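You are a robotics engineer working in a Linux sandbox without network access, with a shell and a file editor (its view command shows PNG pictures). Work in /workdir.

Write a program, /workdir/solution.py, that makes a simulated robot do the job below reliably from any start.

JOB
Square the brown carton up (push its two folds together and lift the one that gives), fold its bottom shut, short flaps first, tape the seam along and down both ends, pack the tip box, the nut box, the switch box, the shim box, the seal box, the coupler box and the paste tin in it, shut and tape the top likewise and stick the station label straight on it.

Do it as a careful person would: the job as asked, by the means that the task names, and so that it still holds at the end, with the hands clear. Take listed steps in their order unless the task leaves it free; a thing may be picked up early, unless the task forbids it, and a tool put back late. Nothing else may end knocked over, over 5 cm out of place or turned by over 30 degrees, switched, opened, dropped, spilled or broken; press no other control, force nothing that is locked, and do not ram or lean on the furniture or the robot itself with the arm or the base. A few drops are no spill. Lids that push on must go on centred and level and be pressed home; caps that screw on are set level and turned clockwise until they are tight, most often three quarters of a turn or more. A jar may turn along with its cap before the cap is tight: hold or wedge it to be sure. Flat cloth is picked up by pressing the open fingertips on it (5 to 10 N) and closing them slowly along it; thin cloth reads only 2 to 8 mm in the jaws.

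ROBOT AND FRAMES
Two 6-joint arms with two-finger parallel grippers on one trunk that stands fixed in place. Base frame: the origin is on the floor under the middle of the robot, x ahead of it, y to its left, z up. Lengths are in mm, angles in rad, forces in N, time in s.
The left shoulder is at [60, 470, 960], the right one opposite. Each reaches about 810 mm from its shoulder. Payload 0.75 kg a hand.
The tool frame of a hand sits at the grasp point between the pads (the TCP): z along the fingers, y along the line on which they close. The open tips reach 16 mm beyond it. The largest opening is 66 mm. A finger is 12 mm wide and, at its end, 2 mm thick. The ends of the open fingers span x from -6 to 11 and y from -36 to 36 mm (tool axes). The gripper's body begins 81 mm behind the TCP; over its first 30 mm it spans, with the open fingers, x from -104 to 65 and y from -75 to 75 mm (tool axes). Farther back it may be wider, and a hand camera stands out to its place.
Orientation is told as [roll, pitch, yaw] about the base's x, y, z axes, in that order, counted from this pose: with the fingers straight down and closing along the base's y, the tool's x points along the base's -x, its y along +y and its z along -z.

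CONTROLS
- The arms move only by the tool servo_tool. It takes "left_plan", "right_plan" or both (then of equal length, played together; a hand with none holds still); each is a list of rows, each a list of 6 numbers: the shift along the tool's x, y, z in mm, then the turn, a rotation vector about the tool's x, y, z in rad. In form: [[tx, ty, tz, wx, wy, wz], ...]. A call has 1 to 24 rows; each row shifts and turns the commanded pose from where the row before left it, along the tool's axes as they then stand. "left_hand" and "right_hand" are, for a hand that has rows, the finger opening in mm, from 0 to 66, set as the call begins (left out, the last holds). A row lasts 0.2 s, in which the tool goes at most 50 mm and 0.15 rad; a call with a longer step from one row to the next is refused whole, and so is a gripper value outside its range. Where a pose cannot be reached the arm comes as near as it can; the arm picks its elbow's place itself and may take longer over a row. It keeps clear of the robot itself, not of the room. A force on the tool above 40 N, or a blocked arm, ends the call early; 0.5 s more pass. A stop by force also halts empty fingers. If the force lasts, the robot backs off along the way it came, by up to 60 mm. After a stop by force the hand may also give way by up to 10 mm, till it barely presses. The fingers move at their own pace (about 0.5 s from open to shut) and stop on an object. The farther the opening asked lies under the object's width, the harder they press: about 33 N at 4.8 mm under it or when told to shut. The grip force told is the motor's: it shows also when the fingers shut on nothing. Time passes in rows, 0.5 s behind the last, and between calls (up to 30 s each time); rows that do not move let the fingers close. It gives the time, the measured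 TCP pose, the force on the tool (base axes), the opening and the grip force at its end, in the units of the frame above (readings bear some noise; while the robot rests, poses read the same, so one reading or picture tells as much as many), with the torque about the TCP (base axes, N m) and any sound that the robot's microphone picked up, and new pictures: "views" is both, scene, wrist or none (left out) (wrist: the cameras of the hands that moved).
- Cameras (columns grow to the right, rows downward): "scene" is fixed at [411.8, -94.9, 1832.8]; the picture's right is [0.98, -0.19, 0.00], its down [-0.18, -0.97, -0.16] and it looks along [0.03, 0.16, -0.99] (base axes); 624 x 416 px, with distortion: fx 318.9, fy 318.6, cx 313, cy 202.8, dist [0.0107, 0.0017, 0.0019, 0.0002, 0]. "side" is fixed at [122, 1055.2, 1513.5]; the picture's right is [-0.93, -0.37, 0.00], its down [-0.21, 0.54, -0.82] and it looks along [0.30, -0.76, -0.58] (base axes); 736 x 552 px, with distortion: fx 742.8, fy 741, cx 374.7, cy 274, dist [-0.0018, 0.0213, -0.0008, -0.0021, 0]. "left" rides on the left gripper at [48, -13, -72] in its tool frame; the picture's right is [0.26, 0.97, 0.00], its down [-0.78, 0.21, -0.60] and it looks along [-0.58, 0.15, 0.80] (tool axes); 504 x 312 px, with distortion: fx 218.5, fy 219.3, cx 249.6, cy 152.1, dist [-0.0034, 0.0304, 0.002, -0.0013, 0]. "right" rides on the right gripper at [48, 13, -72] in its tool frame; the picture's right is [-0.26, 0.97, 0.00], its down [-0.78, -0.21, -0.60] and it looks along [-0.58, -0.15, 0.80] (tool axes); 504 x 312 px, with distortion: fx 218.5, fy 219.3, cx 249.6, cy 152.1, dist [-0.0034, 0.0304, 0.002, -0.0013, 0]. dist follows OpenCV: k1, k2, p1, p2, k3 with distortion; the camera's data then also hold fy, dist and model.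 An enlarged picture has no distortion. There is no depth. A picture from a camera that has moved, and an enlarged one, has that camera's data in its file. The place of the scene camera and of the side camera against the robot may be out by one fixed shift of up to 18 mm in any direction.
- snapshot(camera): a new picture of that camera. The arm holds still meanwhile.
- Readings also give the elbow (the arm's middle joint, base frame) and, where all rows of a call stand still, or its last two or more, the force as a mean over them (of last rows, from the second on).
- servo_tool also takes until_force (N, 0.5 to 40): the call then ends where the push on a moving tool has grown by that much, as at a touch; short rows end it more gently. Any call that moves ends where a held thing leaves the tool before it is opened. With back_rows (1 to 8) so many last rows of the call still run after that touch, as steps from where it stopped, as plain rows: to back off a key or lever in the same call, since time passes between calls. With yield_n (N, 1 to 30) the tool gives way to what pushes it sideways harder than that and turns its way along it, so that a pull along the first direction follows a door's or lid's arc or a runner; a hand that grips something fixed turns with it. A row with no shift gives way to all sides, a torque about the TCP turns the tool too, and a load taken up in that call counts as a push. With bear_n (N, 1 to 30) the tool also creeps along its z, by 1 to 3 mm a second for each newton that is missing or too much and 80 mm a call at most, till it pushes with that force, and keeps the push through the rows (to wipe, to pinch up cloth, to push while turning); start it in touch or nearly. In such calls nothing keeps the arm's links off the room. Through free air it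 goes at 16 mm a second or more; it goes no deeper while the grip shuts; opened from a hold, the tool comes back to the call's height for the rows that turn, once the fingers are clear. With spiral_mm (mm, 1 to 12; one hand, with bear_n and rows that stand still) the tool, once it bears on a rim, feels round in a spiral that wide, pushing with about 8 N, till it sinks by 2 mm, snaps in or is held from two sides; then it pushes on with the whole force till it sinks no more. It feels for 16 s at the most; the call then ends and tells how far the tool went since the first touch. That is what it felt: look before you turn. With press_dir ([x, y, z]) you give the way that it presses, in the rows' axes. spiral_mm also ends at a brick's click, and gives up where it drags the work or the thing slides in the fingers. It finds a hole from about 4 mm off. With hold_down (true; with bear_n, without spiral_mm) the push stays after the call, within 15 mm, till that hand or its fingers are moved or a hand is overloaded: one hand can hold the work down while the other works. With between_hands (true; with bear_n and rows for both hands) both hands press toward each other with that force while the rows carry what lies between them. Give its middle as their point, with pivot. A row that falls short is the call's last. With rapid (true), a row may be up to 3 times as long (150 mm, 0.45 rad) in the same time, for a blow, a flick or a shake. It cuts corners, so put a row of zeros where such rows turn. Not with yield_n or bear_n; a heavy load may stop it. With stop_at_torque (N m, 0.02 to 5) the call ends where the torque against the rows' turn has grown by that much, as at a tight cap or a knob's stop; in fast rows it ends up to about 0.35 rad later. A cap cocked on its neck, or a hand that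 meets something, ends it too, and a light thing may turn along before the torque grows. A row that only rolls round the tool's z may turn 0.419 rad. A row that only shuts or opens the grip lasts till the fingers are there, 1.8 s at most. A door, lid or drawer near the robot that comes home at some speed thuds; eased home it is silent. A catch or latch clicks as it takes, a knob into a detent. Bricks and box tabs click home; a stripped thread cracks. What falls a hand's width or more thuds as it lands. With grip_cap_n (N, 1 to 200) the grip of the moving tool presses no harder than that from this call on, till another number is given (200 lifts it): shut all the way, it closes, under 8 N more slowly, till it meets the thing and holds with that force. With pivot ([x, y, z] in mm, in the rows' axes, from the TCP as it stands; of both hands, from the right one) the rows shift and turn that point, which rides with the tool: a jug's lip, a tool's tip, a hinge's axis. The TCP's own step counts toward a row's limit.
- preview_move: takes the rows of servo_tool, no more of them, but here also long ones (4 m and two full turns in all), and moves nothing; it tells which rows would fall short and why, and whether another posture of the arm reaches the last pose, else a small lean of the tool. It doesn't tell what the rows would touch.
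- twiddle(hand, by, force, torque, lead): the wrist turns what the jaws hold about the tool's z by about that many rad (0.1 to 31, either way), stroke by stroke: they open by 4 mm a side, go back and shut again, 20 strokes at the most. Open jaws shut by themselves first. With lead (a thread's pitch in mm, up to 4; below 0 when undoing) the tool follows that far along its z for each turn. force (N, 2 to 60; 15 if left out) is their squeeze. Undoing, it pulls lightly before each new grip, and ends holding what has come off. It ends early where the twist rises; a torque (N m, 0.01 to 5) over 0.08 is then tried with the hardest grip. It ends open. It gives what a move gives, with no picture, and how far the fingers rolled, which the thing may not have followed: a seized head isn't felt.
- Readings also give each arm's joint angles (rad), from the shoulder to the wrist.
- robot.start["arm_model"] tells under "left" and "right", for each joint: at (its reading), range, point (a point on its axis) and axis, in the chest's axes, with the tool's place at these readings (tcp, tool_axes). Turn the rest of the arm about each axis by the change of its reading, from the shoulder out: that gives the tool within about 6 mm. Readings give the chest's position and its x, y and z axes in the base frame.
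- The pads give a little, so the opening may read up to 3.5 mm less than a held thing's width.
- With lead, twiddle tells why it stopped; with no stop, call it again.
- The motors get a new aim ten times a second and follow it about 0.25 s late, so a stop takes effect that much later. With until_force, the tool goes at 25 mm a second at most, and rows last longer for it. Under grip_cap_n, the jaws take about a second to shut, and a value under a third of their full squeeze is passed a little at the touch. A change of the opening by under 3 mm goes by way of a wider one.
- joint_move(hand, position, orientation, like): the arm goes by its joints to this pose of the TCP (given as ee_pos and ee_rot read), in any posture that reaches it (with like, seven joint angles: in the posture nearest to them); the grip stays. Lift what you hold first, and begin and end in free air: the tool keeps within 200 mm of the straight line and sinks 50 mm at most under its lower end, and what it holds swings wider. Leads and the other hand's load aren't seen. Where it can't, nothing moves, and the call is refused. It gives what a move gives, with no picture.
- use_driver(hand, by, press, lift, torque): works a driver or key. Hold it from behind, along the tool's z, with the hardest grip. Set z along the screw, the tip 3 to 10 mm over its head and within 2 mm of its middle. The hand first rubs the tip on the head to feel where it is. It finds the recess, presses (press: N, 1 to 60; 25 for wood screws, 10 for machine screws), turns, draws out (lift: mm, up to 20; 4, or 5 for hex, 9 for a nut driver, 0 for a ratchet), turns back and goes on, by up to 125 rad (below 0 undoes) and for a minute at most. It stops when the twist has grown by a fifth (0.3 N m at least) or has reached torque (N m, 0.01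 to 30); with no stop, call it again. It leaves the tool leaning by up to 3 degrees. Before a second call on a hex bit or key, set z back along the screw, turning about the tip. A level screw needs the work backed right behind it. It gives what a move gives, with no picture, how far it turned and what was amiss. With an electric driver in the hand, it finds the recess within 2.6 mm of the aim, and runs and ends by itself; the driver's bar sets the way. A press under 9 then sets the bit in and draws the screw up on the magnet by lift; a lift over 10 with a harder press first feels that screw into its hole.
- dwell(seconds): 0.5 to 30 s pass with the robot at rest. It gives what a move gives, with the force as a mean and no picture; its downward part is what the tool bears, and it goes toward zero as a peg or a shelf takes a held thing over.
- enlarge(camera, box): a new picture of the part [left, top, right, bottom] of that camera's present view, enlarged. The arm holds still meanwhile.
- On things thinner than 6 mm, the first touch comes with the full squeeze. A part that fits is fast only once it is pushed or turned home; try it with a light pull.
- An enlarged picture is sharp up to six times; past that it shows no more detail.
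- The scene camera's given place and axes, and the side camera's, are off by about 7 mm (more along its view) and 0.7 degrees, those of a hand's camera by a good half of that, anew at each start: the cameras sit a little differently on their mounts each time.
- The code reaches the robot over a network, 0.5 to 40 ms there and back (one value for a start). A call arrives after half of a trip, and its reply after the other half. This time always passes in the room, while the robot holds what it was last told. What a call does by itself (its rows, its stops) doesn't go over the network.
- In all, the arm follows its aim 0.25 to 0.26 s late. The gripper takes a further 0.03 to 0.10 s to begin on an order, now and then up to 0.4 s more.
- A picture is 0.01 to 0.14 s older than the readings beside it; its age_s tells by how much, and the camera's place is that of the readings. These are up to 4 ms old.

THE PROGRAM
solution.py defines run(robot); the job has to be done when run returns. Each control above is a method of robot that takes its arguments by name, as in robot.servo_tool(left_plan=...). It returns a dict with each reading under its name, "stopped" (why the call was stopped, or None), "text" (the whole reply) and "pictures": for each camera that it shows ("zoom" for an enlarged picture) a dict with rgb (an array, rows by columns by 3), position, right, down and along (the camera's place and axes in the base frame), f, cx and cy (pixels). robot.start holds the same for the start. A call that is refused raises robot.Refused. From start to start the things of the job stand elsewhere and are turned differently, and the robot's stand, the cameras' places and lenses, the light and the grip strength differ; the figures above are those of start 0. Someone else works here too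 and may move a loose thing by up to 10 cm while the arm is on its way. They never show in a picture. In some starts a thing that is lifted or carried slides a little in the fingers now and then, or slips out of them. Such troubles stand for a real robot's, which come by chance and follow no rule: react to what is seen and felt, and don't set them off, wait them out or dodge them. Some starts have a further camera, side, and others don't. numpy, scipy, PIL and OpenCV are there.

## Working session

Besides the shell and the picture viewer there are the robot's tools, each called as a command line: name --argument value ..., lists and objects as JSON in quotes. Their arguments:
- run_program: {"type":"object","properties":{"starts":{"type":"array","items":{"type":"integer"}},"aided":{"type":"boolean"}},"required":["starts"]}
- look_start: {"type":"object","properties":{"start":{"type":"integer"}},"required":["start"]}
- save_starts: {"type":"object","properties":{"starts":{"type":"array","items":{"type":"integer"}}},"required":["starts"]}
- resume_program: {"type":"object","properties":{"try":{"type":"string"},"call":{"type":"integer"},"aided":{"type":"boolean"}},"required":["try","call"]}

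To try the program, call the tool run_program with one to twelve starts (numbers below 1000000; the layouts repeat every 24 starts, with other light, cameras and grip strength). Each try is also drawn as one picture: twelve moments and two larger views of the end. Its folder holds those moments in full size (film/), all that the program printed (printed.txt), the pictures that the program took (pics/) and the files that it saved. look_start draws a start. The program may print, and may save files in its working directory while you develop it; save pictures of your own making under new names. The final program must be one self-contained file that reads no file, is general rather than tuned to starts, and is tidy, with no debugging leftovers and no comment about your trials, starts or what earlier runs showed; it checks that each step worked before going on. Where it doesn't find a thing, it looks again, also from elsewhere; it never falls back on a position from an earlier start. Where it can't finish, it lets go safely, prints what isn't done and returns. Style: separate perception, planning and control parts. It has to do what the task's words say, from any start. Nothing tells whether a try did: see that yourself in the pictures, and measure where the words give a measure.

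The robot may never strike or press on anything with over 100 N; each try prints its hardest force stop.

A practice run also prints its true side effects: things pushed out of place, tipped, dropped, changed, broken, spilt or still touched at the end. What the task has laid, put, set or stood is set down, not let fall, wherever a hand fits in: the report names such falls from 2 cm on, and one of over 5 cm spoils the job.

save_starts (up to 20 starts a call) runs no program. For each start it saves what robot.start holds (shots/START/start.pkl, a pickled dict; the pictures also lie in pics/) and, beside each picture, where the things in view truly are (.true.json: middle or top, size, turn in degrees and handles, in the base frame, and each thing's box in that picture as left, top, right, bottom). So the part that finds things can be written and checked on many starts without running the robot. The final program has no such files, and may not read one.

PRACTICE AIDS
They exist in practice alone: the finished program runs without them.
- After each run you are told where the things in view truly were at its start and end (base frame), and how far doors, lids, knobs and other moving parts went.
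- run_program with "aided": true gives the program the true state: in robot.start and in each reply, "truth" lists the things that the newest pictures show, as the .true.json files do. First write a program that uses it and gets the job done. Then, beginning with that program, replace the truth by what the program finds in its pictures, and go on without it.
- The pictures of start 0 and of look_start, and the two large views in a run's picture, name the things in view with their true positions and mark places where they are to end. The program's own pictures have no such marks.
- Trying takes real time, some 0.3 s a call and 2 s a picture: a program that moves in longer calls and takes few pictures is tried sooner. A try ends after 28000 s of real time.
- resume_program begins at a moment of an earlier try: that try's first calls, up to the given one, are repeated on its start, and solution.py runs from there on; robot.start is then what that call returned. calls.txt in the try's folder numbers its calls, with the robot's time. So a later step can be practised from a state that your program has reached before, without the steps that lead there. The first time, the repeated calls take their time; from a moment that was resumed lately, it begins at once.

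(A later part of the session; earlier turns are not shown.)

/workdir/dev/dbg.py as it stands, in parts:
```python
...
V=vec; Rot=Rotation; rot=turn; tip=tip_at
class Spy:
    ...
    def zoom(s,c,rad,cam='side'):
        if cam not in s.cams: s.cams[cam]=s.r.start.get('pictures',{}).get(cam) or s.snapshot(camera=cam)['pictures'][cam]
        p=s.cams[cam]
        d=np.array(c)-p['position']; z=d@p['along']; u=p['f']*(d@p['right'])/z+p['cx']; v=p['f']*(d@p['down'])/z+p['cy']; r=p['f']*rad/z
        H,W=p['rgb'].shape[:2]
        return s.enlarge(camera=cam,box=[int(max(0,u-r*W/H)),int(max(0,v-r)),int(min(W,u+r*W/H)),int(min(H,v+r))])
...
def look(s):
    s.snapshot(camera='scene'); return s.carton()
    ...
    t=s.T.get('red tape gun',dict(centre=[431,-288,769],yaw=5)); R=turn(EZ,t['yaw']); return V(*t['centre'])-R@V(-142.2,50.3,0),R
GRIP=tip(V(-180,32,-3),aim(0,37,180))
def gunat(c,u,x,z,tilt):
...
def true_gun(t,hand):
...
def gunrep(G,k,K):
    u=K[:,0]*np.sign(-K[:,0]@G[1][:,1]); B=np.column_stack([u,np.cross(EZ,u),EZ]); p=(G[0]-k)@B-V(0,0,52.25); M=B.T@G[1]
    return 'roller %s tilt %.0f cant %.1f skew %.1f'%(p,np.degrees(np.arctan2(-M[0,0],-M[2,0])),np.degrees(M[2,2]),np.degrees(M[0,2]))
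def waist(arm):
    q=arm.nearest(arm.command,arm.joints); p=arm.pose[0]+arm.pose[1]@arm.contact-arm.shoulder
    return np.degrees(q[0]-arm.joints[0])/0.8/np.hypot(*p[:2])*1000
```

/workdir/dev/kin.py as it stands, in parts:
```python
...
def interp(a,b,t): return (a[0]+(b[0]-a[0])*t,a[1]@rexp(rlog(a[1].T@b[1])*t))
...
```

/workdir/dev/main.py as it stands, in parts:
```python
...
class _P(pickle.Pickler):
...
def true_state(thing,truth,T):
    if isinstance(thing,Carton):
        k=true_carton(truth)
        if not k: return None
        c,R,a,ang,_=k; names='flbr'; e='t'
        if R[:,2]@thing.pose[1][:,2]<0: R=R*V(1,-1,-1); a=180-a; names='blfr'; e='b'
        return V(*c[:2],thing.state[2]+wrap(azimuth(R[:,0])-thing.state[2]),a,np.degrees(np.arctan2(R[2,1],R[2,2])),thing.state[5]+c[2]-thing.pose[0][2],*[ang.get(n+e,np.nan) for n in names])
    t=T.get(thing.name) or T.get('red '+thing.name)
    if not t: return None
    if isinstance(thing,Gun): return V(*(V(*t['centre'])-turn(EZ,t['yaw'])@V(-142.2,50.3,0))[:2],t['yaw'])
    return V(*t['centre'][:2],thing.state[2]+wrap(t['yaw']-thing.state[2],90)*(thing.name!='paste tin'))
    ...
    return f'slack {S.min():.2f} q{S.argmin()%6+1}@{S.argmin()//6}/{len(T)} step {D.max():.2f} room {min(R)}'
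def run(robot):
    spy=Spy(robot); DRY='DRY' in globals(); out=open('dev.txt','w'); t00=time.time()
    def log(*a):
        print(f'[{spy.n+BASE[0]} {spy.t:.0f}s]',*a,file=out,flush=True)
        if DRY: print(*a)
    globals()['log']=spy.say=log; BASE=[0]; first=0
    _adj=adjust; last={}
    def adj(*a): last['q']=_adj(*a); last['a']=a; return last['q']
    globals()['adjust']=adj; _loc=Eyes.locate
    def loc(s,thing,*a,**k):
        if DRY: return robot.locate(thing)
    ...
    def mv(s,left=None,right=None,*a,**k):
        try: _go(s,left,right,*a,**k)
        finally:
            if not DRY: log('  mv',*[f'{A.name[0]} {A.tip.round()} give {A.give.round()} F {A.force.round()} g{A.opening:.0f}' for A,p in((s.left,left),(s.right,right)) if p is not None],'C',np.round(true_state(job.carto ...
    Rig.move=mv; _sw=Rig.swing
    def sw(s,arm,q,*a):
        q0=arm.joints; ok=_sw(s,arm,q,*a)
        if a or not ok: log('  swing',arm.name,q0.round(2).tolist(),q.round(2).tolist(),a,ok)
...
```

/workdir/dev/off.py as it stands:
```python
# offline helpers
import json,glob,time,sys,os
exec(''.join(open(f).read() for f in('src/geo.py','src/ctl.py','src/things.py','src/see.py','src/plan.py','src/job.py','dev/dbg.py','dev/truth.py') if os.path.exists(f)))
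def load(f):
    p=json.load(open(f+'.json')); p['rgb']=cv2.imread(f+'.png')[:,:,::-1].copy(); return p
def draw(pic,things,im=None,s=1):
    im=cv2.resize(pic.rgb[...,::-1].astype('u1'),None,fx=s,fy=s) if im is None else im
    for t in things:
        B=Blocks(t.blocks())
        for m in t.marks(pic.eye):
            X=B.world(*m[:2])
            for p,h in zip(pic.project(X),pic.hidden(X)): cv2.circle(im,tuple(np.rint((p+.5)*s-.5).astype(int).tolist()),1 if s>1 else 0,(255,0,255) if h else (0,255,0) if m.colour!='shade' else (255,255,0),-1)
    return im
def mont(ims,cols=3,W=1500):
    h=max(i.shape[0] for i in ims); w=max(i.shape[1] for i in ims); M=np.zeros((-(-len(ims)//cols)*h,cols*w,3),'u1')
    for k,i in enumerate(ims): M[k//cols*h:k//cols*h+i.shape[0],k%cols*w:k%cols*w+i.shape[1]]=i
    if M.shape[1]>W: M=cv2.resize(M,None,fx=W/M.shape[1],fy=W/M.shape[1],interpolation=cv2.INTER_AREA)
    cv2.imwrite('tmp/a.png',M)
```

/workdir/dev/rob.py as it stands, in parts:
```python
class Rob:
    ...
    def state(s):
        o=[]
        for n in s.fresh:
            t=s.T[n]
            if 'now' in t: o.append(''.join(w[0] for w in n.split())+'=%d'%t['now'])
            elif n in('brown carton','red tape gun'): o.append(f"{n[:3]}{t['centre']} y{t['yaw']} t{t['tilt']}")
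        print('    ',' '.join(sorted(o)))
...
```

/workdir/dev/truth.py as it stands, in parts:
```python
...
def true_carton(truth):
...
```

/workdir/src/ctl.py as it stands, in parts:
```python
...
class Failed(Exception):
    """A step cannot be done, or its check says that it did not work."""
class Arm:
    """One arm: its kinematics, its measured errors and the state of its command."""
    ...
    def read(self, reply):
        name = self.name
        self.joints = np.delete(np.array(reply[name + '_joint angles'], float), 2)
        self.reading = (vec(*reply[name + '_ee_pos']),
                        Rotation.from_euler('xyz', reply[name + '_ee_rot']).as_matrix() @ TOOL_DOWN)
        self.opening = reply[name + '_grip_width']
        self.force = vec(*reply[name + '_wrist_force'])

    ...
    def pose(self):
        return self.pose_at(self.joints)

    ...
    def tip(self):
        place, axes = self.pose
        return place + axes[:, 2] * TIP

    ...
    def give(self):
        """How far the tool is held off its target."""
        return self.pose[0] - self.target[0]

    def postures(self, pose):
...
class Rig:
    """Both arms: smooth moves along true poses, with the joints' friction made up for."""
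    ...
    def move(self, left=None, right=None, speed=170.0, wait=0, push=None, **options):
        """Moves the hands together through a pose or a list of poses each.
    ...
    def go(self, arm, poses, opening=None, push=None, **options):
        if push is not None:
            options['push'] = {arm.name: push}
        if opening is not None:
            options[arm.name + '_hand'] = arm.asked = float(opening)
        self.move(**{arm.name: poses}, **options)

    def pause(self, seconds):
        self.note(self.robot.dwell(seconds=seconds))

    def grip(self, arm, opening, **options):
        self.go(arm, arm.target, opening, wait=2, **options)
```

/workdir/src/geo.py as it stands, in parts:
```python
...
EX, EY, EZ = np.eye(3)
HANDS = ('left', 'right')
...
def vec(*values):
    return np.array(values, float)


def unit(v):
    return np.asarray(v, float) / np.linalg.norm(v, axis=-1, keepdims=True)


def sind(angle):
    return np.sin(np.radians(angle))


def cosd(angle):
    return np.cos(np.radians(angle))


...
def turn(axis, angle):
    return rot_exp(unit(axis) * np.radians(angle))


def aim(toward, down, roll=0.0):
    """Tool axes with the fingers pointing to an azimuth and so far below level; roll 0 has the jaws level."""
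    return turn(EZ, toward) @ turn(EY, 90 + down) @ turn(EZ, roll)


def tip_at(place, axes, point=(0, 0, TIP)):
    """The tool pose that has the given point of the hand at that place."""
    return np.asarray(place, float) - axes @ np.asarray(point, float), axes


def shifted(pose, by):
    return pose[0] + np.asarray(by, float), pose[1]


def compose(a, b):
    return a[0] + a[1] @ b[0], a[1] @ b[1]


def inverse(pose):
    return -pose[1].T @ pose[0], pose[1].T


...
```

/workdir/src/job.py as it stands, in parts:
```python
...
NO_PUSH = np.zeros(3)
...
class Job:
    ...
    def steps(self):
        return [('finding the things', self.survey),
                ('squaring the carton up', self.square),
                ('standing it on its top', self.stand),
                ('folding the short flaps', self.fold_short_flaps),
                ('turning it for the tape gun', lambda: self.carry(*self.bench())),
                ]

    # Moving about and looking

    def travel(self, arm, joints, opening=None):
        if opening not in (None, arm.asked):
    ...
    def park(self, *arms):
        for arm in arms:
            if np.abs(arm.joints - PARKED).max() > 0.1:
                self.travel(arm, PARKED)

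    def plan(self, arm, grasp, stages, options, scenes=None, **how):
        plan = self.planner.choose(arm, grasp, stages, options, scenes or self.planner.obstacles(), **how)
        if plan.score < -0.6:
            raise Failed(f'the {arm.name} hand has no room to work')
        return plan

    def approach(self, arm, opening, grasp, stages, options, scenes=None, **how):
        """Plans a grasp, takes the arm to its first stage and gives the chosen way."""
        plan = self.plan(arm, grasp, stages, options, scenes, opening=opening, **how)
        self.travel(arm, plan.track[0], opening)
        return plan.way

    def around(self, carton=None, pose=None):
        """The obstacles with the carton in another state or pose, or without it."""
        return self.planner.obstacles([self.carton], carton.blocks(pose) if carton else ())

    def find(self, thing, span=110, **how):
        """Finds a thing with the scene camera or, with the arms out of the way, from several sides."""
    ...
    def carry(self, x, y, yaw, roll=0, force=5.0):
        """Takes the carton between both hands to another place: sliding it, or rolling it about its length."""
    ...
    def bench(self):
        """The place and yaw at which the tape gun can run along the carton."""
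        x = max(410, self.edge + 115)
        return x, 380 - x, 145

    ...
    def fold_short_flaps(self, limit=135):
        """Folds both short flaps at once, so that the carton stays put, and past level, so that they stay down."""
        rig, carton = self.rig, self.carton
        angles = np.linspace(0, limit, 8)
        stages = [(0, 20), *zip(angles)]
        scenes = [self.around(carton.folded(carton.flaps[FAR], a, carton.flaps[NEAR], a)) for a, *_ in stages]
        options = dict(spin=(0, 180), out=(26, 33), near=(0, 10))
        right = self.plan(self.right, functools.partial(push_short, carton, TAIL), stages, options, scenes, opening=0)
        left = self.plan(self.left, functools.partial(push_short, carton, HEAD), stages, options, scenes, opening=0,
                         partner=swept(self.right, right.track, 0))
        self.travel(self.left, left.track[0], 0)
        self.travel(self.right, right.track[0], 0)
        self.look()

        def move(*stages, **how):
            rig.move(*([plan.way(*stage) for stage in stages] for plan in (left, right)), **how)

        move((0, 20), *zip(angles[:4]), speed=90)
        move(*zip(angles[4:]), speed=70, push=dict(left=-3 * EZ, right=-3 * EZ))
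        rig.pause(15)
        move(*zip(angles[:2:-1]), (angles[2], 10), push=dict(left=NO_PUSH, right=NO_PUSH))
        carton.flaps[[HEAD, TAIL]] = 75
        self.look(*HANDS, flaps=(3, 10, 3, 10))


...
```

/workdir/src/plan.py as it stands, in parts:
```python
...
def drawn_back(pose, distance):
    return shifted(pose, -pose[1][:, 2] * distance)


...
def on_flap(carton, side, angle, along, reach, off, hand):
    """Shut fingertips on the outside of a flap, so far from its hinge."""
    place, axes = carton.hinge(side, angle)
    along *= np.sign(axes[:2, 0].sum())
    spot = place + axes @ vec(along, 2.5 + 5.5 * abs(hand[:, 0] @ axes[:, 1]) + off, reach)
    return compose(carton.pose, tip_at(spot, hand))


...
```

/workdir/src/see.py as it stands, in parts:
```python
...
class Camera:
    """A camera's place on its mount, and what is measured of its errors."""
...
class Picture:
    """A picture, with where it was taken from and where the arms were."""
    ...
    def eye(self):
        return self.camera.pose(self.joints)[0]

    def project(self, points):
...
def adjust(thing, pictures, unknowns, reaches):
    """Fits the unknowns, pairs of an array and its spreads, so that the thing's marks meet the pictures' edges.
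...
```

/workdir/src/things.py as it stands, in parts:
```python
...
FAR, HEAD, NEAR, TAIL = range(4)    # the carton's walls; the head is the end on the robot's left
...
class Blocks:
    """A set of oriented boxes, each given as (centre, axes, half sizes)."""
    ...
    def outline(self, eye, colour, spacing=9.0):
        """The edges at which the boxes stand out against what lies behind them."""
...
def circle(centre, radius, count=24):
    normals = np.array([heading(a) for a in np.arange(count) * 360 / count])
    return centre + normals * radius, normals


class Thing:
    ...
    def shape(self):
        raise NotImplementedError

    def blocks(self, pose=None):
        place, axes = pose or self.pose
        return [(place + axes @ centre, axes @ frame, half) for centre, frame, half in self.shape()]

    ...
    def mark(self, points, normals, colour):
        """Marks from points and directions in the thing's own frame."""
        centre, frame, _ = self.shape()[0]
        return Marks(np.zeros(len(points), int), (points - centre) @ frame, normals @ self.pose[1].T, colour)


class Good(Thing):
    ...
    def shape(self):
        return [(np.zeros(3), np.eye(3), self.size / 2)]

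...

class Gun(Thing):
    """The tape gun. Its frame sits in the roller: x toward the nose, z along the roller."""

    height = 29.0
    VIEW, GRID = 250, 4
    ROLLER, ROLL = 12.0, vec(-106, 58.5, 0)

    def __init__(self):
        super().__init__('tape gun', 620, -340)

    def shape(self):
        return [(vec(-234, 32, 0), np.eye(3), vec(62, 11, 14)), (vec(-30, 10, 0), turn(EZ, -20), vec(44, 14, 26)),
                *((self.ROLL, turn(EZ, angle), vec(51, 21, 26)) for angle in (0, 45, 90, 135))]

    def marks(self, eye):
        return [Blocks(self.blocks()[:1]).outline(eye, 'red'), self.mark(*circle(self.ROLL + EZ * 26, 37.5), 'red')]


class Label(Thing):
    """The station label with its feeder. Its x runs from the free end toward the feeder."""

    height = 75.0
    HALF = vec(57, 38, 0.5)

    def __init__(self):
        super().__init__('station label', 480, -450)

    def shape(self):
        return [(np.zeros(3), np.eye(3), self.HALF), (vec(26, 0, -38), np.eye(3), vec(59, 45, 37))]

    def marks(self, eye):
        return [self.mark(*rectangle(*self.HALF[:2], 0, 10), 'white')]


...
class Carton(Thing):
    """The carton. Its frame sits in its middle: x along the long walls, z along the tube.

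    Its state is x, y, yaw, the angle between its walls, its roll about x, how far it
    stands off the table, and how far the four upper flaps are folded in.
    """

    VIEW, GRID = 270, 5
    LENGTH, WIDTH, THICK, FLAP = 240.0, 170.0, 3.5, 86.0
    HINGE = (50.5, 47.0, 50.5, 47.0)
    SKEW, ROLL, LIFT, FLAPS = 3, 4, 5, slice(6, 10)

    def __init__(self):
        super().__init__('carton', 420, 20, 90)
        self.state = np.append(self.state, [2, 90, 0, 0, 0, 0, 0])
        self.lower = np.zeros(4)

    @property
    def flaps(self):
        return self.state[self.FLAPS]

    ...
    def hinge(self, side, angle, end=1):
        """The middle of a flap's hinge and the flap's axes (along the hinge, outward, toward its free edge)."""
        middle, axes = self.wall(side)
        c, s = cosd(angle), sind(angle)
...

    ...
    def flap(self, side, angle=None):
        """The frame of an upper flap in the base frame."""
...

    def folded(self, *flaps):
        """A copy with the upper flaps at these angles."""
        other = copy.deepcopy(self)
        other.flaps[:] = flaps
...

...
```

View /workdir/tmp/a.png

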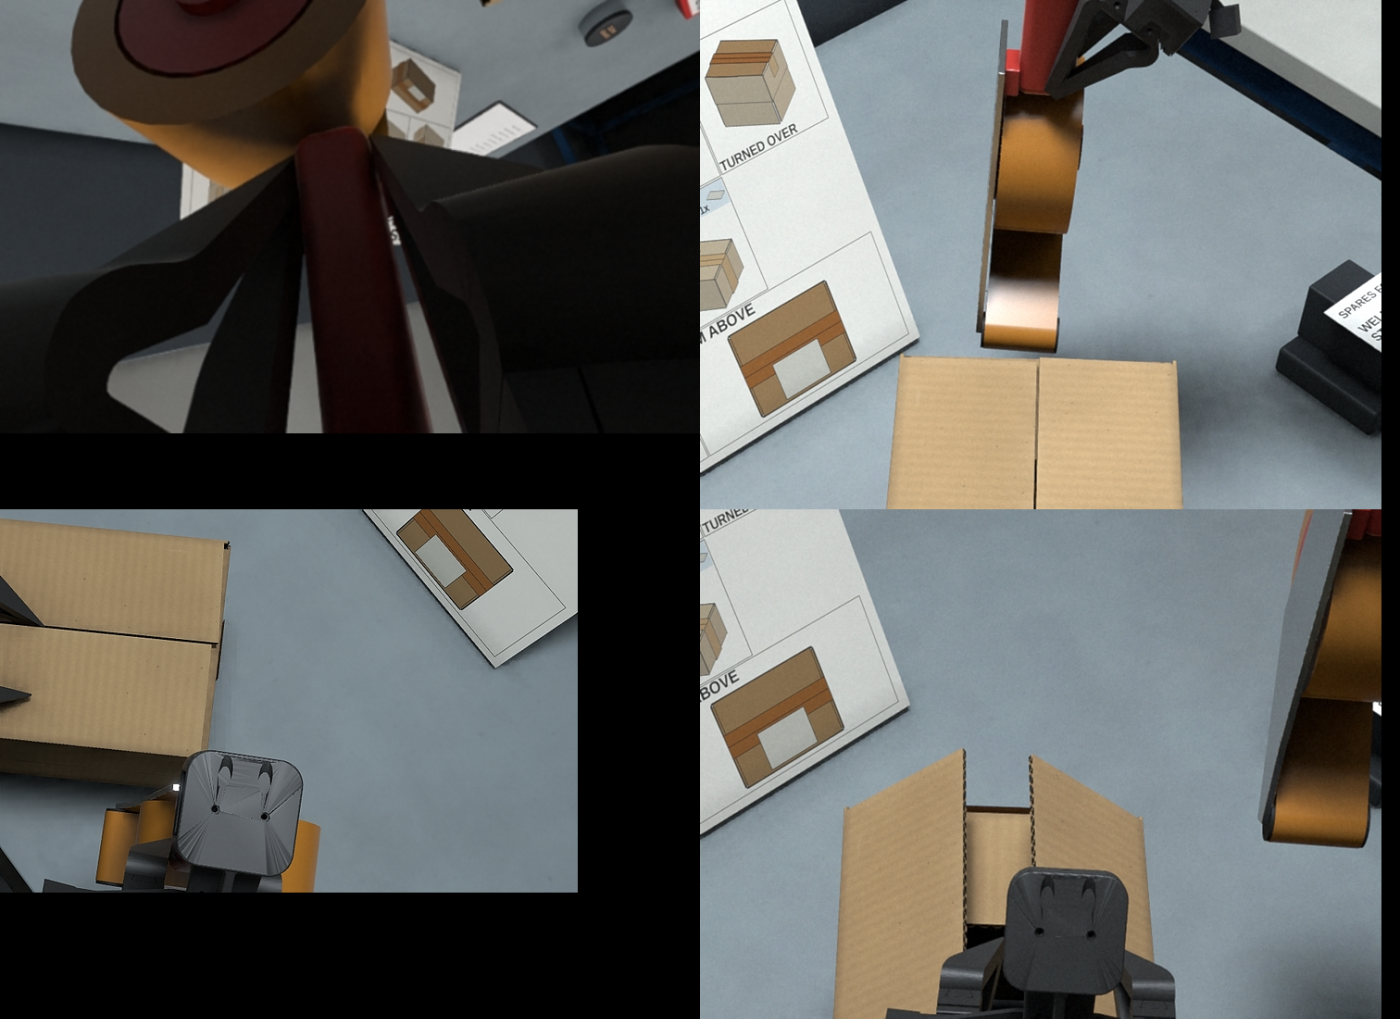

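```bash
cd /workdir && for r in 040 041; do echo == $r; cut -c1-150 runs/${r}_start13/printed.txt | sed 's/  */ /g'; done; echo; head -22 runs/042_start13/printed.txt | sed 's/  */ /g'| cut -c1-150; python3 - <<'E'
import pickle,numpy as np
exec(open('dev/off.py').read())
L=pickle.load(open('runs/042_start13/log.pkl','rb'))
A=Arm('left')
for r in L[:22:2]:
    if 'left_ee_pos' in r: A.read(r); print(r['t'],A.tip,A.force,A.opening)
E
```

```text
== 040
 !! 2 ['heard: rip']
 C [401.3 -42.1 876.3] u az 135.6 el -0.1 w [ 0. -0. -100.] a 90.8 bb=90 fb=90 lb=90
5 roller [17.3 -0.8 41.3] carton [401.2 -42.1 876.3] el -0.1 give [ 0.1 2. -0.6] Fw 0.4 [ -6.2 -8.6 -10.8] [ 0.7 -1.1 16.4] 90.3 90.3
 !! 6 ['heard: snap']
6 roller [ 17.9 -151.4 59.4] carton [401.4 -42. 876.3] el -0.2 give [1.6 2.1 1.6] Fw -0.1 [5.7 7.7 0.6] [ 1.1 -1.3 17.1] 90.3 90.3
11 roller [-161.7 -0. -43.9] carton [401.5 -42. 876.3] el -0.1 give [-1.6 2. 1. ] Fw -0.5 [-11.9 -2.4 -5.8] [ 0.5 -0.5 17. ] 90.3 90.3
12 roller [-138.9 -3.5 -45.8] carton [401.4 -42. 876.3] el -0.2 give [-2.5 -1.1 2.1] Fw 3.7 [16.6 1.7 -2.3] [ 1.2 0.6 17.4] 90.3 90.3
13 roller [-138.6 -0.8 -14.4] carton [401.2 -42.1 876.3] el -0.1 give [ 0.4 1.4 -3.6] Fw 2.9 [ 1.8 -1.6 -8.8] [ 0.3 -1.1 18.1] 90.3 90.3
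14 roller [-126.5 0.7 7.9] carton [401.4 -42. 876.3] el -0.2 give [7.9 4.5 0.4] Fw 1.0 [-10.6 -4.8 -8. ] [ 0.7 -0.7 16.9] 90.3 90.3
15 roller [-132.5 0.2 30.6] carton [401.4 -42. 876.3] el -0.2 give [ 0.3 2.7 -0.3] Fw -0.1 [-8.8 -2.4 -7.2] [ 0. -0.3 17. ] 90.3 90.3
17 roller [ 18.9 -152.3 59.6] carton [401.5 -42. 876.3] el -0.1 give [1.5 1. 1.1] Fw -0.1 [4.8 6.6 0.1] [ 0.6 -0.7 17.3] 90.3 90.3
 !! 19 ['heard: rip']
19 roller [ 18.1 -153.4 59.5] carton [401.1 -40.6 876.3] el -0.1 give [1.4 0.6 1.8] Fw -0.1 [ 3.9 6.1 -0.9] [ 2.7 -7.1 -3. ] 52.9 56.9
== 041
 C [401.2 -42.1 876.2] u az 135.6 el -0.1 w [ 0. -0. -100.] a 90.8 bb=90 fb=88 lb=90
6 roller [-139. 0.3 -45.8] carton [401.3 -42.1 876.3] give [3.5 1.9 1.4] Fw 3.5 [12.7 0.6 -4.6] 90.3
7 roller [-137.8 -0.2 -46. ] carton [401.3 -42.1 876.3] give [4.2 1.6 1.5] Fw 5.3 [13.8 1.5 -4. ] 90.3
8 roller [-136.5 -0.6 -27.4] carton [400.2 -41.2 877.4] give [6.7 2.4 1. ] Fw 4.9 [ 5.9 -2.1 -9.9] 90.3
9 roller [-136. -0.6 -3.1] carton [399.9 -40.8 878.4] give [ 9.4 2.4 -0.3] Fw 4.4 [-5.6 -6.1 -8.1] 90.3
10 roller [-124.4 1. 26. ] carton [401.3 -42.1 876.3] give [ 6.3 1.5 -3.3] Fw -0.1 [ 1.9 0.4 -8.2] 90.3
11 roller [-113.5 -3.3 12.1] carton [401.2 -42.1 876.3] give [-1.2 0.8 7.8] Fw 0.4 [13.9 6.1 0.3] 90.3
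12 roller [-60.9 -2.8 11.3] carton [401.3 -42.1 876.3] give [1. 1.3 6.1] Fw -0.2 [10.7 8.6 0.6] 90.3
13 roller [16.7 -1. 14.3] carton [401.3 -42.1 876.3] give [0. 1.6 3.5] Fw 0.4 [-6. -9.1 -9.6] 90.3
16 roller [20.3 -0.6 35.7] carton [401.2 -42.1 876.3] give [3.1 1.9 0.5] Fw -0.2 [ -7.3 -7.9 -10.2] 90.3
18 roller [19.6 0.2 55.7] carton [401.2 -42.1 876.3] give [2.5 2.7 0.6] Fw 0.1 [ -7.3 -8. -11.4] 90.3
19 roller [ 16.2 -41.4 64.5] carton [401.2 -42.1 876.3] give [-0.7 0.8 1.1] Fw 0.8 [7.4 9.6 3.2] 90.3
21 roller [ 18.1 -80.7 65.6] carton [401.2 -42.1 876.3] give [1.1 1.3 0.7] Fw 0.2 [7. 7.9 1.5] 90.3
22 roller [ 16.4 -149.6 64.4] carton [401.2 -42.1 876.3] give [-0.1 2.2 1.4] Fw 0.9 [5.4 7.1 1. ] 90.3
25 roller [ 11.2 -150.4 64.4] carton [399. -39.5 876.3] give [0.6 1.9 2.2] Fw 0.6 [4.4 6.1 0.3] 53.4

 C [401.2 -42.1 876.2] u az 135.6 el -0.1 w [ 0. -0. -100.] a 90.8 bb=90 fb=88 lb=90
 !! 6 ['heard: rip']
6 roller [-133.8 1. -28.3] tilt 2 cant 0.3 skew -1.2 carton [401.2 -42.1 876.3] Fw 5.0 [15.6 5.1 1.1] 90.3
 !! 7 ['heard: rip']
7 roller [-133. -1.2 -19.4] tilt 2 cant 0.3 skew -1.4 carton [401.1 -42. 876.5] Fw 5.0 [ -7.4 -10.1 -10. ] 90.3
 !! 8 ['heard: rip']
9 roller [-133.5 1.2 -28.7] tilt -28 cant -0.1 skew -1.6 carton [401.1 -42. 876.5] Fw 5.8 [22. 1. -0.6] 90.3
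10 roller [-134.1 3.2 -23.6] tilt -28 cant -0.0 skew -2.5 carton [400.7 -41.5 877.3] Fw 5.1 [-10.9 -6.8 -9.1] 90.3
 !! 12 ['heard: rip', 'stopped in row 3 (right hand): the force on the tool passed its limit at 40 N (the readings are from after the stop); the comma
12 roller [-134.7 5.8 -54.9] tilt -54 cant 1.9 skew -1.8 carton [401.3 -42.1 876.2] Fw -0.1 [-15.8 -1.5 -4.9] 88.2
13 roller [-135.5 5.5 -8.9] tilt -54 cant -1.1 skew -2.1 carton [393.3 -30.2 885.8] Fw 1.9 [ 1.7 -0.9 -8.8] 87.1
14 roller [-134.1 12.7 -45.9] tilt -53 cant -1.0 skew -0.7 carton [394.1 -25.5 876.3] Fw 1.9 [ 8.6 -1.6 -1.9] 83.1
15 roller [-128. 11.1 12.2] tilt -52 cant -2.1 skew -1.3 carton [394.3 -25.1 876.3] Fw 0.3 [ 7.4 0.7 -2.4] 82.7
16 roller [-145. 11.3 28.5] tilt -38 cant -1.1 skew 2.7 carton [394.3 -25.1 876.4] Fw 0.5 [22.4 3.6 1.9] 82.3
17 roller [-132.7 14.7 18.7] tilt -28 cant -0.1 skew 2.7 carton [394.3 -25.1 876.4] Fw 0.3 [16.2 4.1 -1. ] 82.0
18 roller [-131.4 13.2 12.4] tilt -28 cant -0.3 skew 2.9 carton [394.3 -25.1 876.3] Fw 0.5 [18.7 4.6 1.4] 81.9
19 roller [-124.2 22. 10.8] tilt -12 cant -0.0 skew 2.0 carton [377.1 -0.4 876.3] Fw 2.0 [15.4 5.2 1.2] 80.0
20 roller [-122.8 21.3 15.5] tilt 11 cant -0.7 skew 1.9 carton [360.8 21.4 876.2] Fw 5.9 [ -1.3 -13.6 -8.3] 77.9
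 !! 21 ['heard: snap']
21 roller [-53.6 16.8 41.5] tilt 1 cant -1.7 skew 2.2 carton [360.4 22. 876.2] Fw -2.1 [ -7.2 -10.1 -12.2] 78.0
24 roller [-55.1 17.6 61.3] tilt 1 cant -1.9 skew 1.6 carton [360.4 22. 876.2] Fw -2.1 [ -7.5 -10.6 -14.1] 78.0
25 roller [-55.2 59.4 68.5] tilt 1 cant -2.0 skew 0.6 carton [360.4 22. 876.2] Fw -2.1 [ 7.5 11.1 4.3] 77.9
178.9 [334.9  21.7 936.1] [0.3 0.2 9.4] 52.4
180.4 [335.1  21.5 936.9] [0.1 0.9 6.8] 52.4
182.0 [335.4  21.2 936.7] [ 1.1  1.1 20.9] 52.4
184.9 [335.4  21.2 936.7] [ 1.   1.5 22.5] 52.4
188.3 [334.5  20.6 936.7] [ 1.7  1.2 21.2] 52.4
190.8 [334.8  20.7 937. ] [ 0.6  1.6 21.9] 52.4
194.1 [334.6  19.9 939.1] [-0.7  0.6  3. ] 52.4
198.4 [335.2  18.7 942.5] [-0.5  1.1  4.3] 52.6
203.1 [335.2  18.7 943.5] [-0.7  0.4  3.3] 52.6
206.0 [335.2  18.7 943.5] [-0.5  0.   4.6] 52.6
212.3 [335.   17.8 944.3] [-1.9  1.   4.5] 52.6
```

```bash
cd /workdir && python3 - <<'E'
exec(open('dev/off.py').read())
print(sorted(os.listdir('runs/044_start13/pics'))[::2])
ims=[]
for f in sorted(glob.glob('runs/044_start13/pics/*zoom.png')):
    p=load(f[:-4]); P=Picture(Camera('scene',p),p)
    g=Gun(); g.state[:]=577,-326,5
    uv=P.project(g.middle)
    if np.abs(uv-np.array(p['rgb'].shape[1::-1])/2).max()<40:
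        adjust(g,[setattr(P.camera,'grey',V(130,140,150)) or P],[(g.state,(9,9,4))],(20,12,5,4,3)); print(f,g.state)
        x,y=np.meshgrid(np.arange(-310,50,1/3),np.arange(130,-60,-1/3))
        for z in (26,-27):
            W=g.pose[0]+np.stack([x,y,0*x+z],-1)@g.pose[1].T; uv=P.project(W).astype('f4'); im=cv2.remap(p['rgb'][...,::-1].copy(),uv[...,0],uv[...,1],cv2.INTER_CUBIC)
            for X in range(-300,50,20):
                for Y in range(-40,130,20): cv2.circle(im,((X+310)*3,(130-Y)*3),3 if X==Y==0 else 1,(0,255,0),-1)
            ims.append(im)
        break
mont(ims,1)
E
```

```text
['000_left.json', '000_right.json', '000_scene.json', '000_side.json', '005_zoom.json', '006_zoom.json', '007_zoom.json', '008_zoom.json', '009_zoom.json', '010_zoom.json', '011_zoom.json', '012_zoom.json', '013_zoom.json', '014_zoom.json', '015_zoom.json', '016_zoom.json', '017_zoom.json', '018_zoom.json', '019_zoom.json', '020_zoom.json', '021_zoom.json', '022_zoom.json', '023_zoom.json', '024_zoom.json', '025_zoom.json', '029_left.json', '033_left.json', '035_left.json', '039_left.json', '041_left.json', '043_left.json', '046_left.json', '050_left.json', '056_right.json', '060_right.json', '062_right.json', '065_right.json', '068_right.json', '070_right.json', '073_right.json', '077_right.json', '080_zoom.json', '082_zoom.json', '083_zoom.json', '084_zoom.json', '085_zoom.json', '086_zoom.json', '087_zoom.json', '088_zoom.json', '089_zoom.json', '095_zoom.json', '113_zoom.json', '114_left.json', '117_zoom.json', '127_zoom.json', '145_zoom.json', '147_zoom.json', '148_zoom.json']
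runs/044_start13/pics/007_zoom.png [ 577.  -306.1    4.9]
```

View /workdir/tmp/a.png

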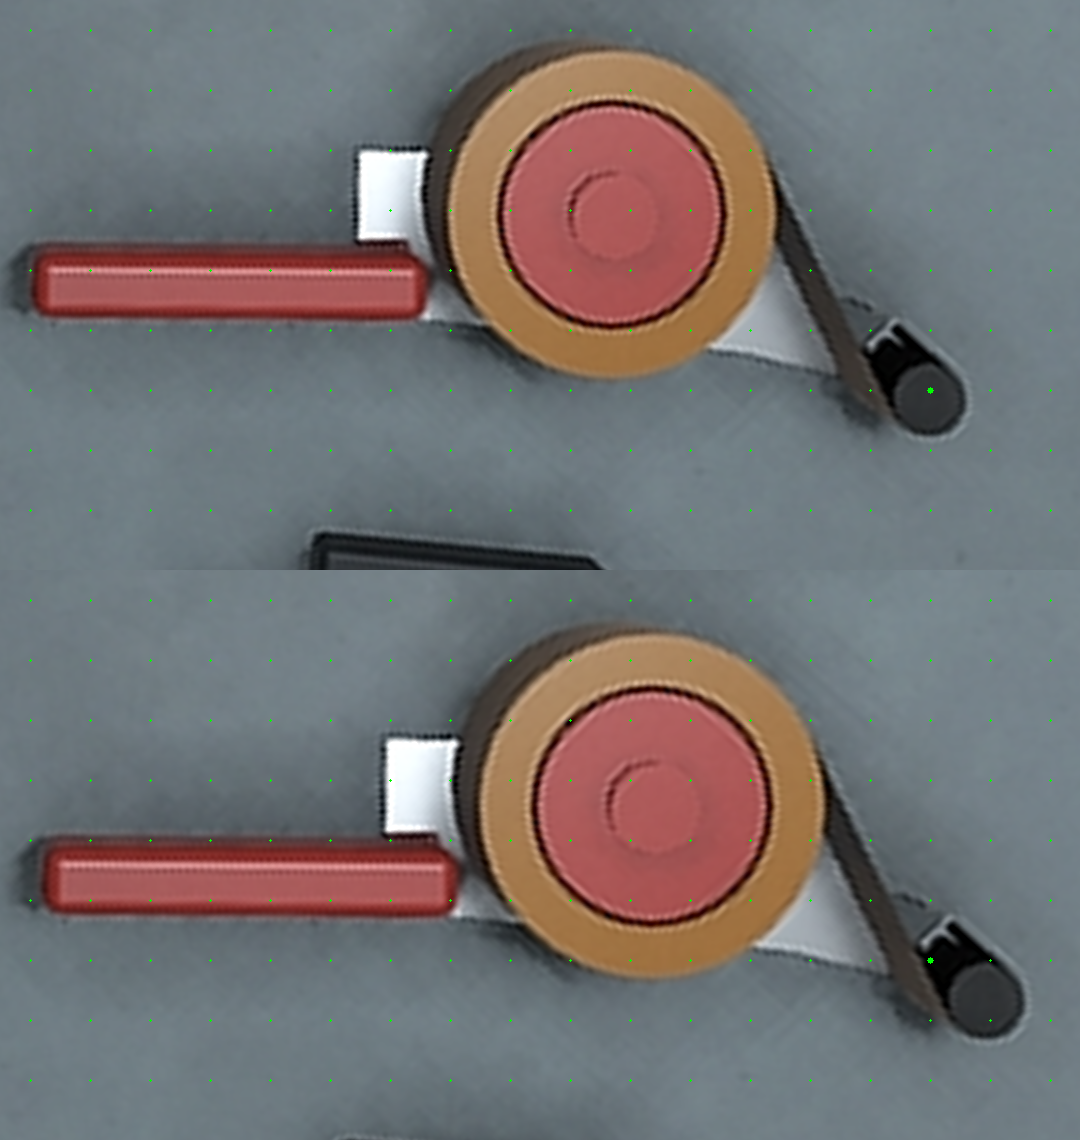

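```bash
cd /workdir && cat > tmp/ed.py <<'E'
def sub(f,old,new,n=1):
    p=f if '/' in f else f'src/{f}.py'; s=open(p).read(); assert s.count(old)>=1,(f,old[:60]); assert n==0 or s.count(old)==n,(f,old[:60],s.count(old)); open(p,'w').write(s.replace(old,new))
def between(f,a,b,new):
    p=f if '/' in f else f'src/{f}.py'; s=open(p).read(); i=s.index(a); j=s.index(b,i) if b else len(s); open(p,'w').write(s[:i]+new+s[j:])
def add(f,new):
    p=f'src/{f}.py'; s=open(p).read().rstrip('\n'); open(p,'w').write(s+'\n\n\n'+new.strip('\n')+'\n\n\n')
E
python3 - <<'E'
exec(open('tmp/ed.py').read())
between('things','class Gun(Thing)','class Label','''class Gun(Thing):
    """The tape gun. Its frame sits in the roller: x toward the nose, z along the roller."""

    height = 29.0
    VIEW, GRID = 250, 4
    MASS, ROLLER, ROLL = 0.5, 12.0, vec(-106, 61, 0)
    GRIP = tip_at((-180, 34.5, -3), aim(0, 36, 180))    # the tool's pose in its frame

    def __init__(self):
        super().__init__('tape gun', 620, -340)

    def shape(self):
        return [(vec(-234, 34.5, 0), np.eye(3), vec(62, 11, 14)), (vec(-30, 12, 0), turn(EZ, -20), vec(44, 14, 26)),
                *((self.ROLL, turn(EZ, angle), vec(51, 21, 26)) for angle in (0, 45, 90, 135))]

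    def spheres(self):
        return np.array([(0, 0, -14, 14), (0, 0, 14, 14), (-35, 22, 0, 27), (-285, 34.5, 0, 16),
                         *((*centre, 30) for centre in circle(self.ROLL, 28, 6)[0])])

    def marks(self, eye):
        return [Blocks(self.blocks()[:1]).outline(eye, 'red'), self.mark(*circle(self.ROLL + EZ * 26, 37.5), 'red')]


''')
sub('things',"    HINGE = (50.5, 47.0, 50.5, 47.0)\n","    HINGE = (50.5, 47.0, 50.5, 47.0)\n    END, TOP = LENGTH / 2 + THICK, HINGE[FAR] + THICK / 2\n")
sub('ctl','''        """How far the tool is held off its target."""
        return self.pose[0] - self.target[0]
''','''        """How far the point of contact is held off its target."""
        pose, target = self.pose, self.target
        return pose[0] - target[0] + (pose[1] - target[1]) @ self.contact

    def take(self, mass=0.0, spheres=np.zeros((0, 4)), grip=tip_at(np.zeros(3), np.eye(3))):
        """Takes note of what the hand holds, with the tool's pose in that thing's frame; by default of nothing."""
        self.load, (self.contact, axes) = mass, inverse(grip)
        self.cargo = np.column_stack([self.contact + spheres[:, :3] @ axes.T, spheres[:, 3]])
''')
sub('ctl','''    def pause(self''','''    def bear(self, arm, force, limit=18.0):
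        """Feels along a force until the hand rests on something with it. Gives how far off its target that was."""
        way, start = unit(force), arm.target[0]
        self.go(arm, arm.target, push=force, wait=1)
        for _ in range(6):
            if abs(arm.give @ way) < 1 or abs((arm.target[0] - start + arm.give) @ way) > limit:
                break
            self.go(arm, shifted(arm.target, way * (arm.give @ way)), wait=1)
        return arm.target[0] - start

    def pause(self''')
add('plan','''
def pinch_far(carton, angle, back=0.0, *, pitch):
    """Jaws on the head end of the far flap."""
    place, axes = carton.hinge(FAR, angle)
    return compose(carton.pose, tip_at(place + axes @ vec(-92 - back, 0, 60), turn(-EX, angle) @ aim(180, pitch)))


def wedge_shorts(carton, up, *, pitch):
    """Open fingers in the gap between the short flaps, which their backs hold down."""
    spot = vec(0, -12 + max(0, up - 30) / 2, Carton.HINGE[HEAD] + up)
    return compose(carton.pose, tip_at(spot, aim(-90, pitch)))


def push_near(carton, angle, off=0.0, *, toward):
    """Fingertips that follow the near flap down."""
    return on_flap(carton, NEAR, angle, -10, 66, off, aim(toward, 25 + angle / 6))


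def straddle(carton, angle, off=0.0, *, pitch):
    """Open fingertips that bring the far flap down and end on both sides of the seam."""
    return shifted(on_flap(carton, FAR, angle, 65, 60, off, aim(180, pitch)), carton.pose[1][:, 1] * 27)


def hold_far(carton, up, *, toward, pitch):
    """Open fingertips on the shut far flap, clear of the tape's way."""
    return compose(carton.pose, tip_at((10, -62, Carton.TOP + 5.5 * cosd(pitch) + up), aim(toward, pitch)))


def roll_gun(carton, grip, along, up, tilt=0.0):
    """The gun nose down over the seam, its roller so far along it and above it, its handle tilted ahead."""
    nose = -vec(sind(tilt), 0, cosd(tilt))
    gun = vec(along, 0, Carton.TOP + up), np.column_stack([nose, np.cross(EY, nose), EY])
    return compose(compose(carton.pose, gun), grip)


def carry_gun(gun, carton, grip, share, up=130.0, *, arch=0.0):
    """The gun between its place and the carton. The jaws stay level, and its weight keeps its tail in the palm."""
    first, last = shifted(compose(gun.pose, grip), EZ * up), roll_gun(carton, grip, -165, 35)
    yaw = np.interp(share, (0.25, 0.9), (gun.state[2], carton.state[2] - 270))
    pitch = np.interp(share, (0, 0.25, 0.6, 1), (0, 54, 54, 90))
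    place = first[0] + (last[0] - first[0]) * share + EZ * (arch + 40) * sind(180 * share) ** 0.5
    return place, turn(EZ, yaw) @ turn(EY, pitch) @ grip[1]
''')
sub('job','''                ('turning it for the tape gun', lambda: self.carry(*self.bench())),
''','''                ('turning it for the tape gun', lambda: self.carry(*self.bench())),
                ('folding the long flaps', self.fold_long_flaps),
                ('fetching the tape gun', self.fetch_gun),
                ('taping the bottom', self.tape),
                ('putting the gun back', self.return_gun),
''')
sub('job','rig.pause(15)','rig.pause(8)')
sub('job','''

def run(robot):''','''
    def fold_long_flaps(self):
        """Holds the short flaps down until the far flap is over them, and ends with the left hand on the seam."""
        rig, left, right, carton = self.rig, self.left, self.right, self.carton

        def scenes(*pairs):
            return [self.around(carton.folded(far, 90, near, 90)) for far, near in pairs]

        pinch = self.approach(left, 30, functools.partial(pinch_far, carton), [(0, 55), (0,), (42,), (70,)],
                              dict(pitch=(15, 25, 5)), self.around())
        wedge = self.approach(right, 66, functools.partial(wedge_shorts, carton), [(120,), (-5,)],
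                              dict(pitch=(72, 80)), self.around())
        self.look(*HANDS)
        across = carton.pose[1][:, 1]
        rig.move([pinch(0, 45), pinch(0)], [wedge(100), wedge(30)], speed=90)
        rig.go(right, wedge(-5), speed=40)
        rig.grip(left, 0)
        rig.go(left, [pinch(a) for a in (15, 30, 42)], speed=80, push=1.5 * across - EZ)
        rig.go(right, [wedge(20), wedge(120)], 40)
        rig.go(left, [pinch(55), pinch(70)], speed=80, push=-3 * EZ)
        carton.flaps[:] = 70, 88, 0, 88
        fold = self.approach(right, 0, functools.partial(push_near, carton), [(0, 25), (45,), (90,)],
                             dict(toward=(-70, -55, -85)), scenes((70, 0), (70, 45), (70, 90)))
        rig.go(right, [fold(a) for a in (0, 15, 30, 45)], speed=70, push=-1.5 * across)
        rig.go(right, [fold(a) for a in (60, 75, 90)], speed=70, push=-8 * EZ)
        rig.go(left, [pinch(55), pinch(40)], push=NO_PUSH)
        rig.grip(left, 30)
        rig.go(left, pinch(40, 45))
        hold = self.plan(left, functools.partial(straddle, carton), [(40, 20), (90,)], dict(pitch=(38, 48)),
                         scenes((40, 90), (90, 90)), opening=52, here=True).way
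        rig.go(left, [shifted(hold(40, 25), carton.pose[1][:, 0] * 70), hold(40, 15)], 52)
        rig.go(left, [hold(a) for a in (50, 70, 90)], speed=70, push=-5 * EZ)
        error = rig.bear(left, -18 * EZ)
        rig.go(right, [fold(90, 10), drawn_back(fold(90, 40), 80)], push=NO_PUSH)
        carton.flaps[:] = 90
        if error[2] > 8 or not self.look():
            raise Failed('the flaps are not shut')

    def fetch_gun(self):
        rig, right, gun = self.rig, self.right, self.gun
        stages = [(0, 90), (0, 0), *zip(np.linspace(0, 1, 11))]
        way = self.approach(right, 50, functools.partial(carry_gun, gun, self.carton, gun.GRIP), stages, {})
        self.find(gun)
        rig.go(right, [way(0, 60), way(0, 0)], speed=80)
        rig.grip(right, 0)
        right.take(gun.MASS, gun.spheres(), gun.GRIP)
        rig.go(right, way(0), speed=80)
        if not 12 < right.opening < 32:
            raise Failed('the tape gun is not in the hand')
        way = self.plan(right, way, stages[2:], dict(arch=(0, 30, 60)), here=True).way
        rig.go(right, [way(*stage) for stage in stages[2:]], speed=120)

    def tape(self):
        """Rolls the tape up the tail, along the seam and down the head, and tears it off."""
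        rig, left, right, carton = self.rig, self.left, self.right, self.carton
        ahead, end, top = carton.pose[1][:, 0], Carton.END + Gun.ROLLER, Gun.ROLLER
        error = np.zeros(3)

        def roll(*stages, speed=40, **how):
            rig.go(right, [shifted(roll_gun(carton, self.gun.GRIP, *stage), error) for stage in stages], speed=speed, **how)

        roll((-end - 25, 0, -5), (-end - 12, -55, -5), speed=100)
        roll((-end, -55, -5))
        error += rig.bear(right, 8 * ahead)
        roll((-end, -3, -5))
        roll((-end + 5, top + 5, -5), push=ahead)
        roll((-112, top + 1, -5), push=-3 * EZ)
        error += rig.bear(right, -10 * EZ)
        roll((-60, top), (10, top))
        rig.go(left, [left.target, drawn_back(left.target, 60)], push=NO_PUSH)
        hold = self.approach(left, 52, functools.partial(hold_far, carton), [(35,), (0,)],
                             dict(toward=(115, 100, 130), pitch=(50, 40)))
        rig.go(left, hold(0), speed=60)
        rig.bear(left, -20 * EZ)
        roll((112, top, 35))
        roll((end - 3, top, 42), push=-2 * EZ)
        roll((end, -8, 46), push=-3 * ahead)
        error += rig.bear(right, -8 * ahead)
        roll((end, -55, 46))
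        roll((end + 15, -55, 44), push=NO_PUSH)
        roll((end + 90, -45, 20), (end + 70, 50, 0), speed=90)
        rig.go(left, [hold(0), drawn_back(hold(40), 60)], push=NO_PUSH)
        self.park(left)
        roll((-165, 50), speed=120)

    def return_gun(self):
        rig, right, gun = self.rig, self.right, self.gun
        stages = list(zip(np.linspace(1, 0, 11)))
        way = self.plan(right, functools.partial(carry_gun, gun, self.carton, gun.GRIP), stages, dict(arch=(0, 30, 60)),
                        here=True).way
        rig.go(right, [way(*stage) for stage in stages] + [way(0, 25)], speed=120)
        rig.go(right, way(0, 0), speed=30)
        right.take()
        rig.go(right, right.target, wait=2)
        rig.grip(right, 50)
        rig.go(right, way(0, 90))


def run(robot):''')
sub('dev/dbg.py','V(-142.2,50.3,0)','V(-142.2,52.8,0)',0)
sub('dev/main.py','V(-142.2,50.3,0)','V(-142.2,52.8,0)',0)
sub('dev/dbg.py','GRIP=tip(V(-180,32,-3),aim(0,37,180))','GRIP=Gun.GRIP')
sub('dev/main.py',"""if true_carton(spy.truth) else 0))
""","""if true_carton(spy.truth) else 0))
            if not DRY and s.right.load>0.4 and right is not None and true_carton(spy.truth) and any('gun' in t['name'] for t in spy.truth):
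                G=true_gun(spy.T['red tape gun'],s.right.pose); h=compose(inverse(G),s.right.pose); log('     ',gunrep(G,*true_carton(spy.truth)[:2]),'hold',h[0]+h[1][:,2]*16,'%.1f'%np.degrees(np.arcsin(-h[1][2,2])),'Fw %.1f'%waist(s.right))
""")
E
cat > dev/drypatch.py <<'E'
_g=Rig.grip
def _grip(s,arm,opening,**k):
    _g(s,arm,opening,**k)
    if opening==0 and arm.name=='right': s.robot.r.A['right'].opening=arm.opening=22
Rig.grip=_grip
def _bear(s,arm,force,*a,**k): s.go(arm,arm.target,push=force); return np.zeros(3)
Rig.bear=_bear
E
./mk; cat dryall; time ./dry 13 v | tail -16 | cut -c1-220
```

```text
#!/bin/bash
printf '%s\n' ${@:-0 1 2 3 4 5 6 7 8 9 10 11 13} | OMP_NUM_THREADS=1 OPENBLAS_NUM_THREADS=1 xargs -P2 -I{} sh -c './dry {} 2>&1 | cut -c1-600' | sort -n
plan left 1.00 ('straddle', {'pitch': 38}, array([ 1.3,  0.2,  2.3,  1.1, -1. , -1.4])) 0.0s slack 0.83 q3@0/11 step 0.25 room (15, 1, 'sph13@[310.  -5. 951.]')
STEP 6 fetching the tape gun
plan right -inf None 0.0s None
Traceback (most recent call last):
  File "solution.py", line 1655, in run
    log('STEP',i,name); job.attempt(step) if hasattr(job,'attempt') and RETRY else step()
                                                                                   ~~~~^^
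  File "solution.py", line 1407, in fetch_gun
    way = self.approach(right, 50, functools.partial(carry_gun, gun, self.carton, gun.GRIP), stages, {})
  File "solution.py", line 1172, in approach
    plan = self.plan(arm, grasp, stages, options, scenes, opening=opening, **how)
  File "solution.py", line 1167, in plan
    raise Failed(f'the {arm.name} hand has no room to work')
sol.Failed: the right hand has no room to work

FAIL 6 fetching the tape gun Failed('the right hand has no room to work') line ['fetch_gun:1407', 'approach:1172', 'plan:1167'] call 131
real	0m6.596s
user	0m6.652s
sys	0m0.080s
```

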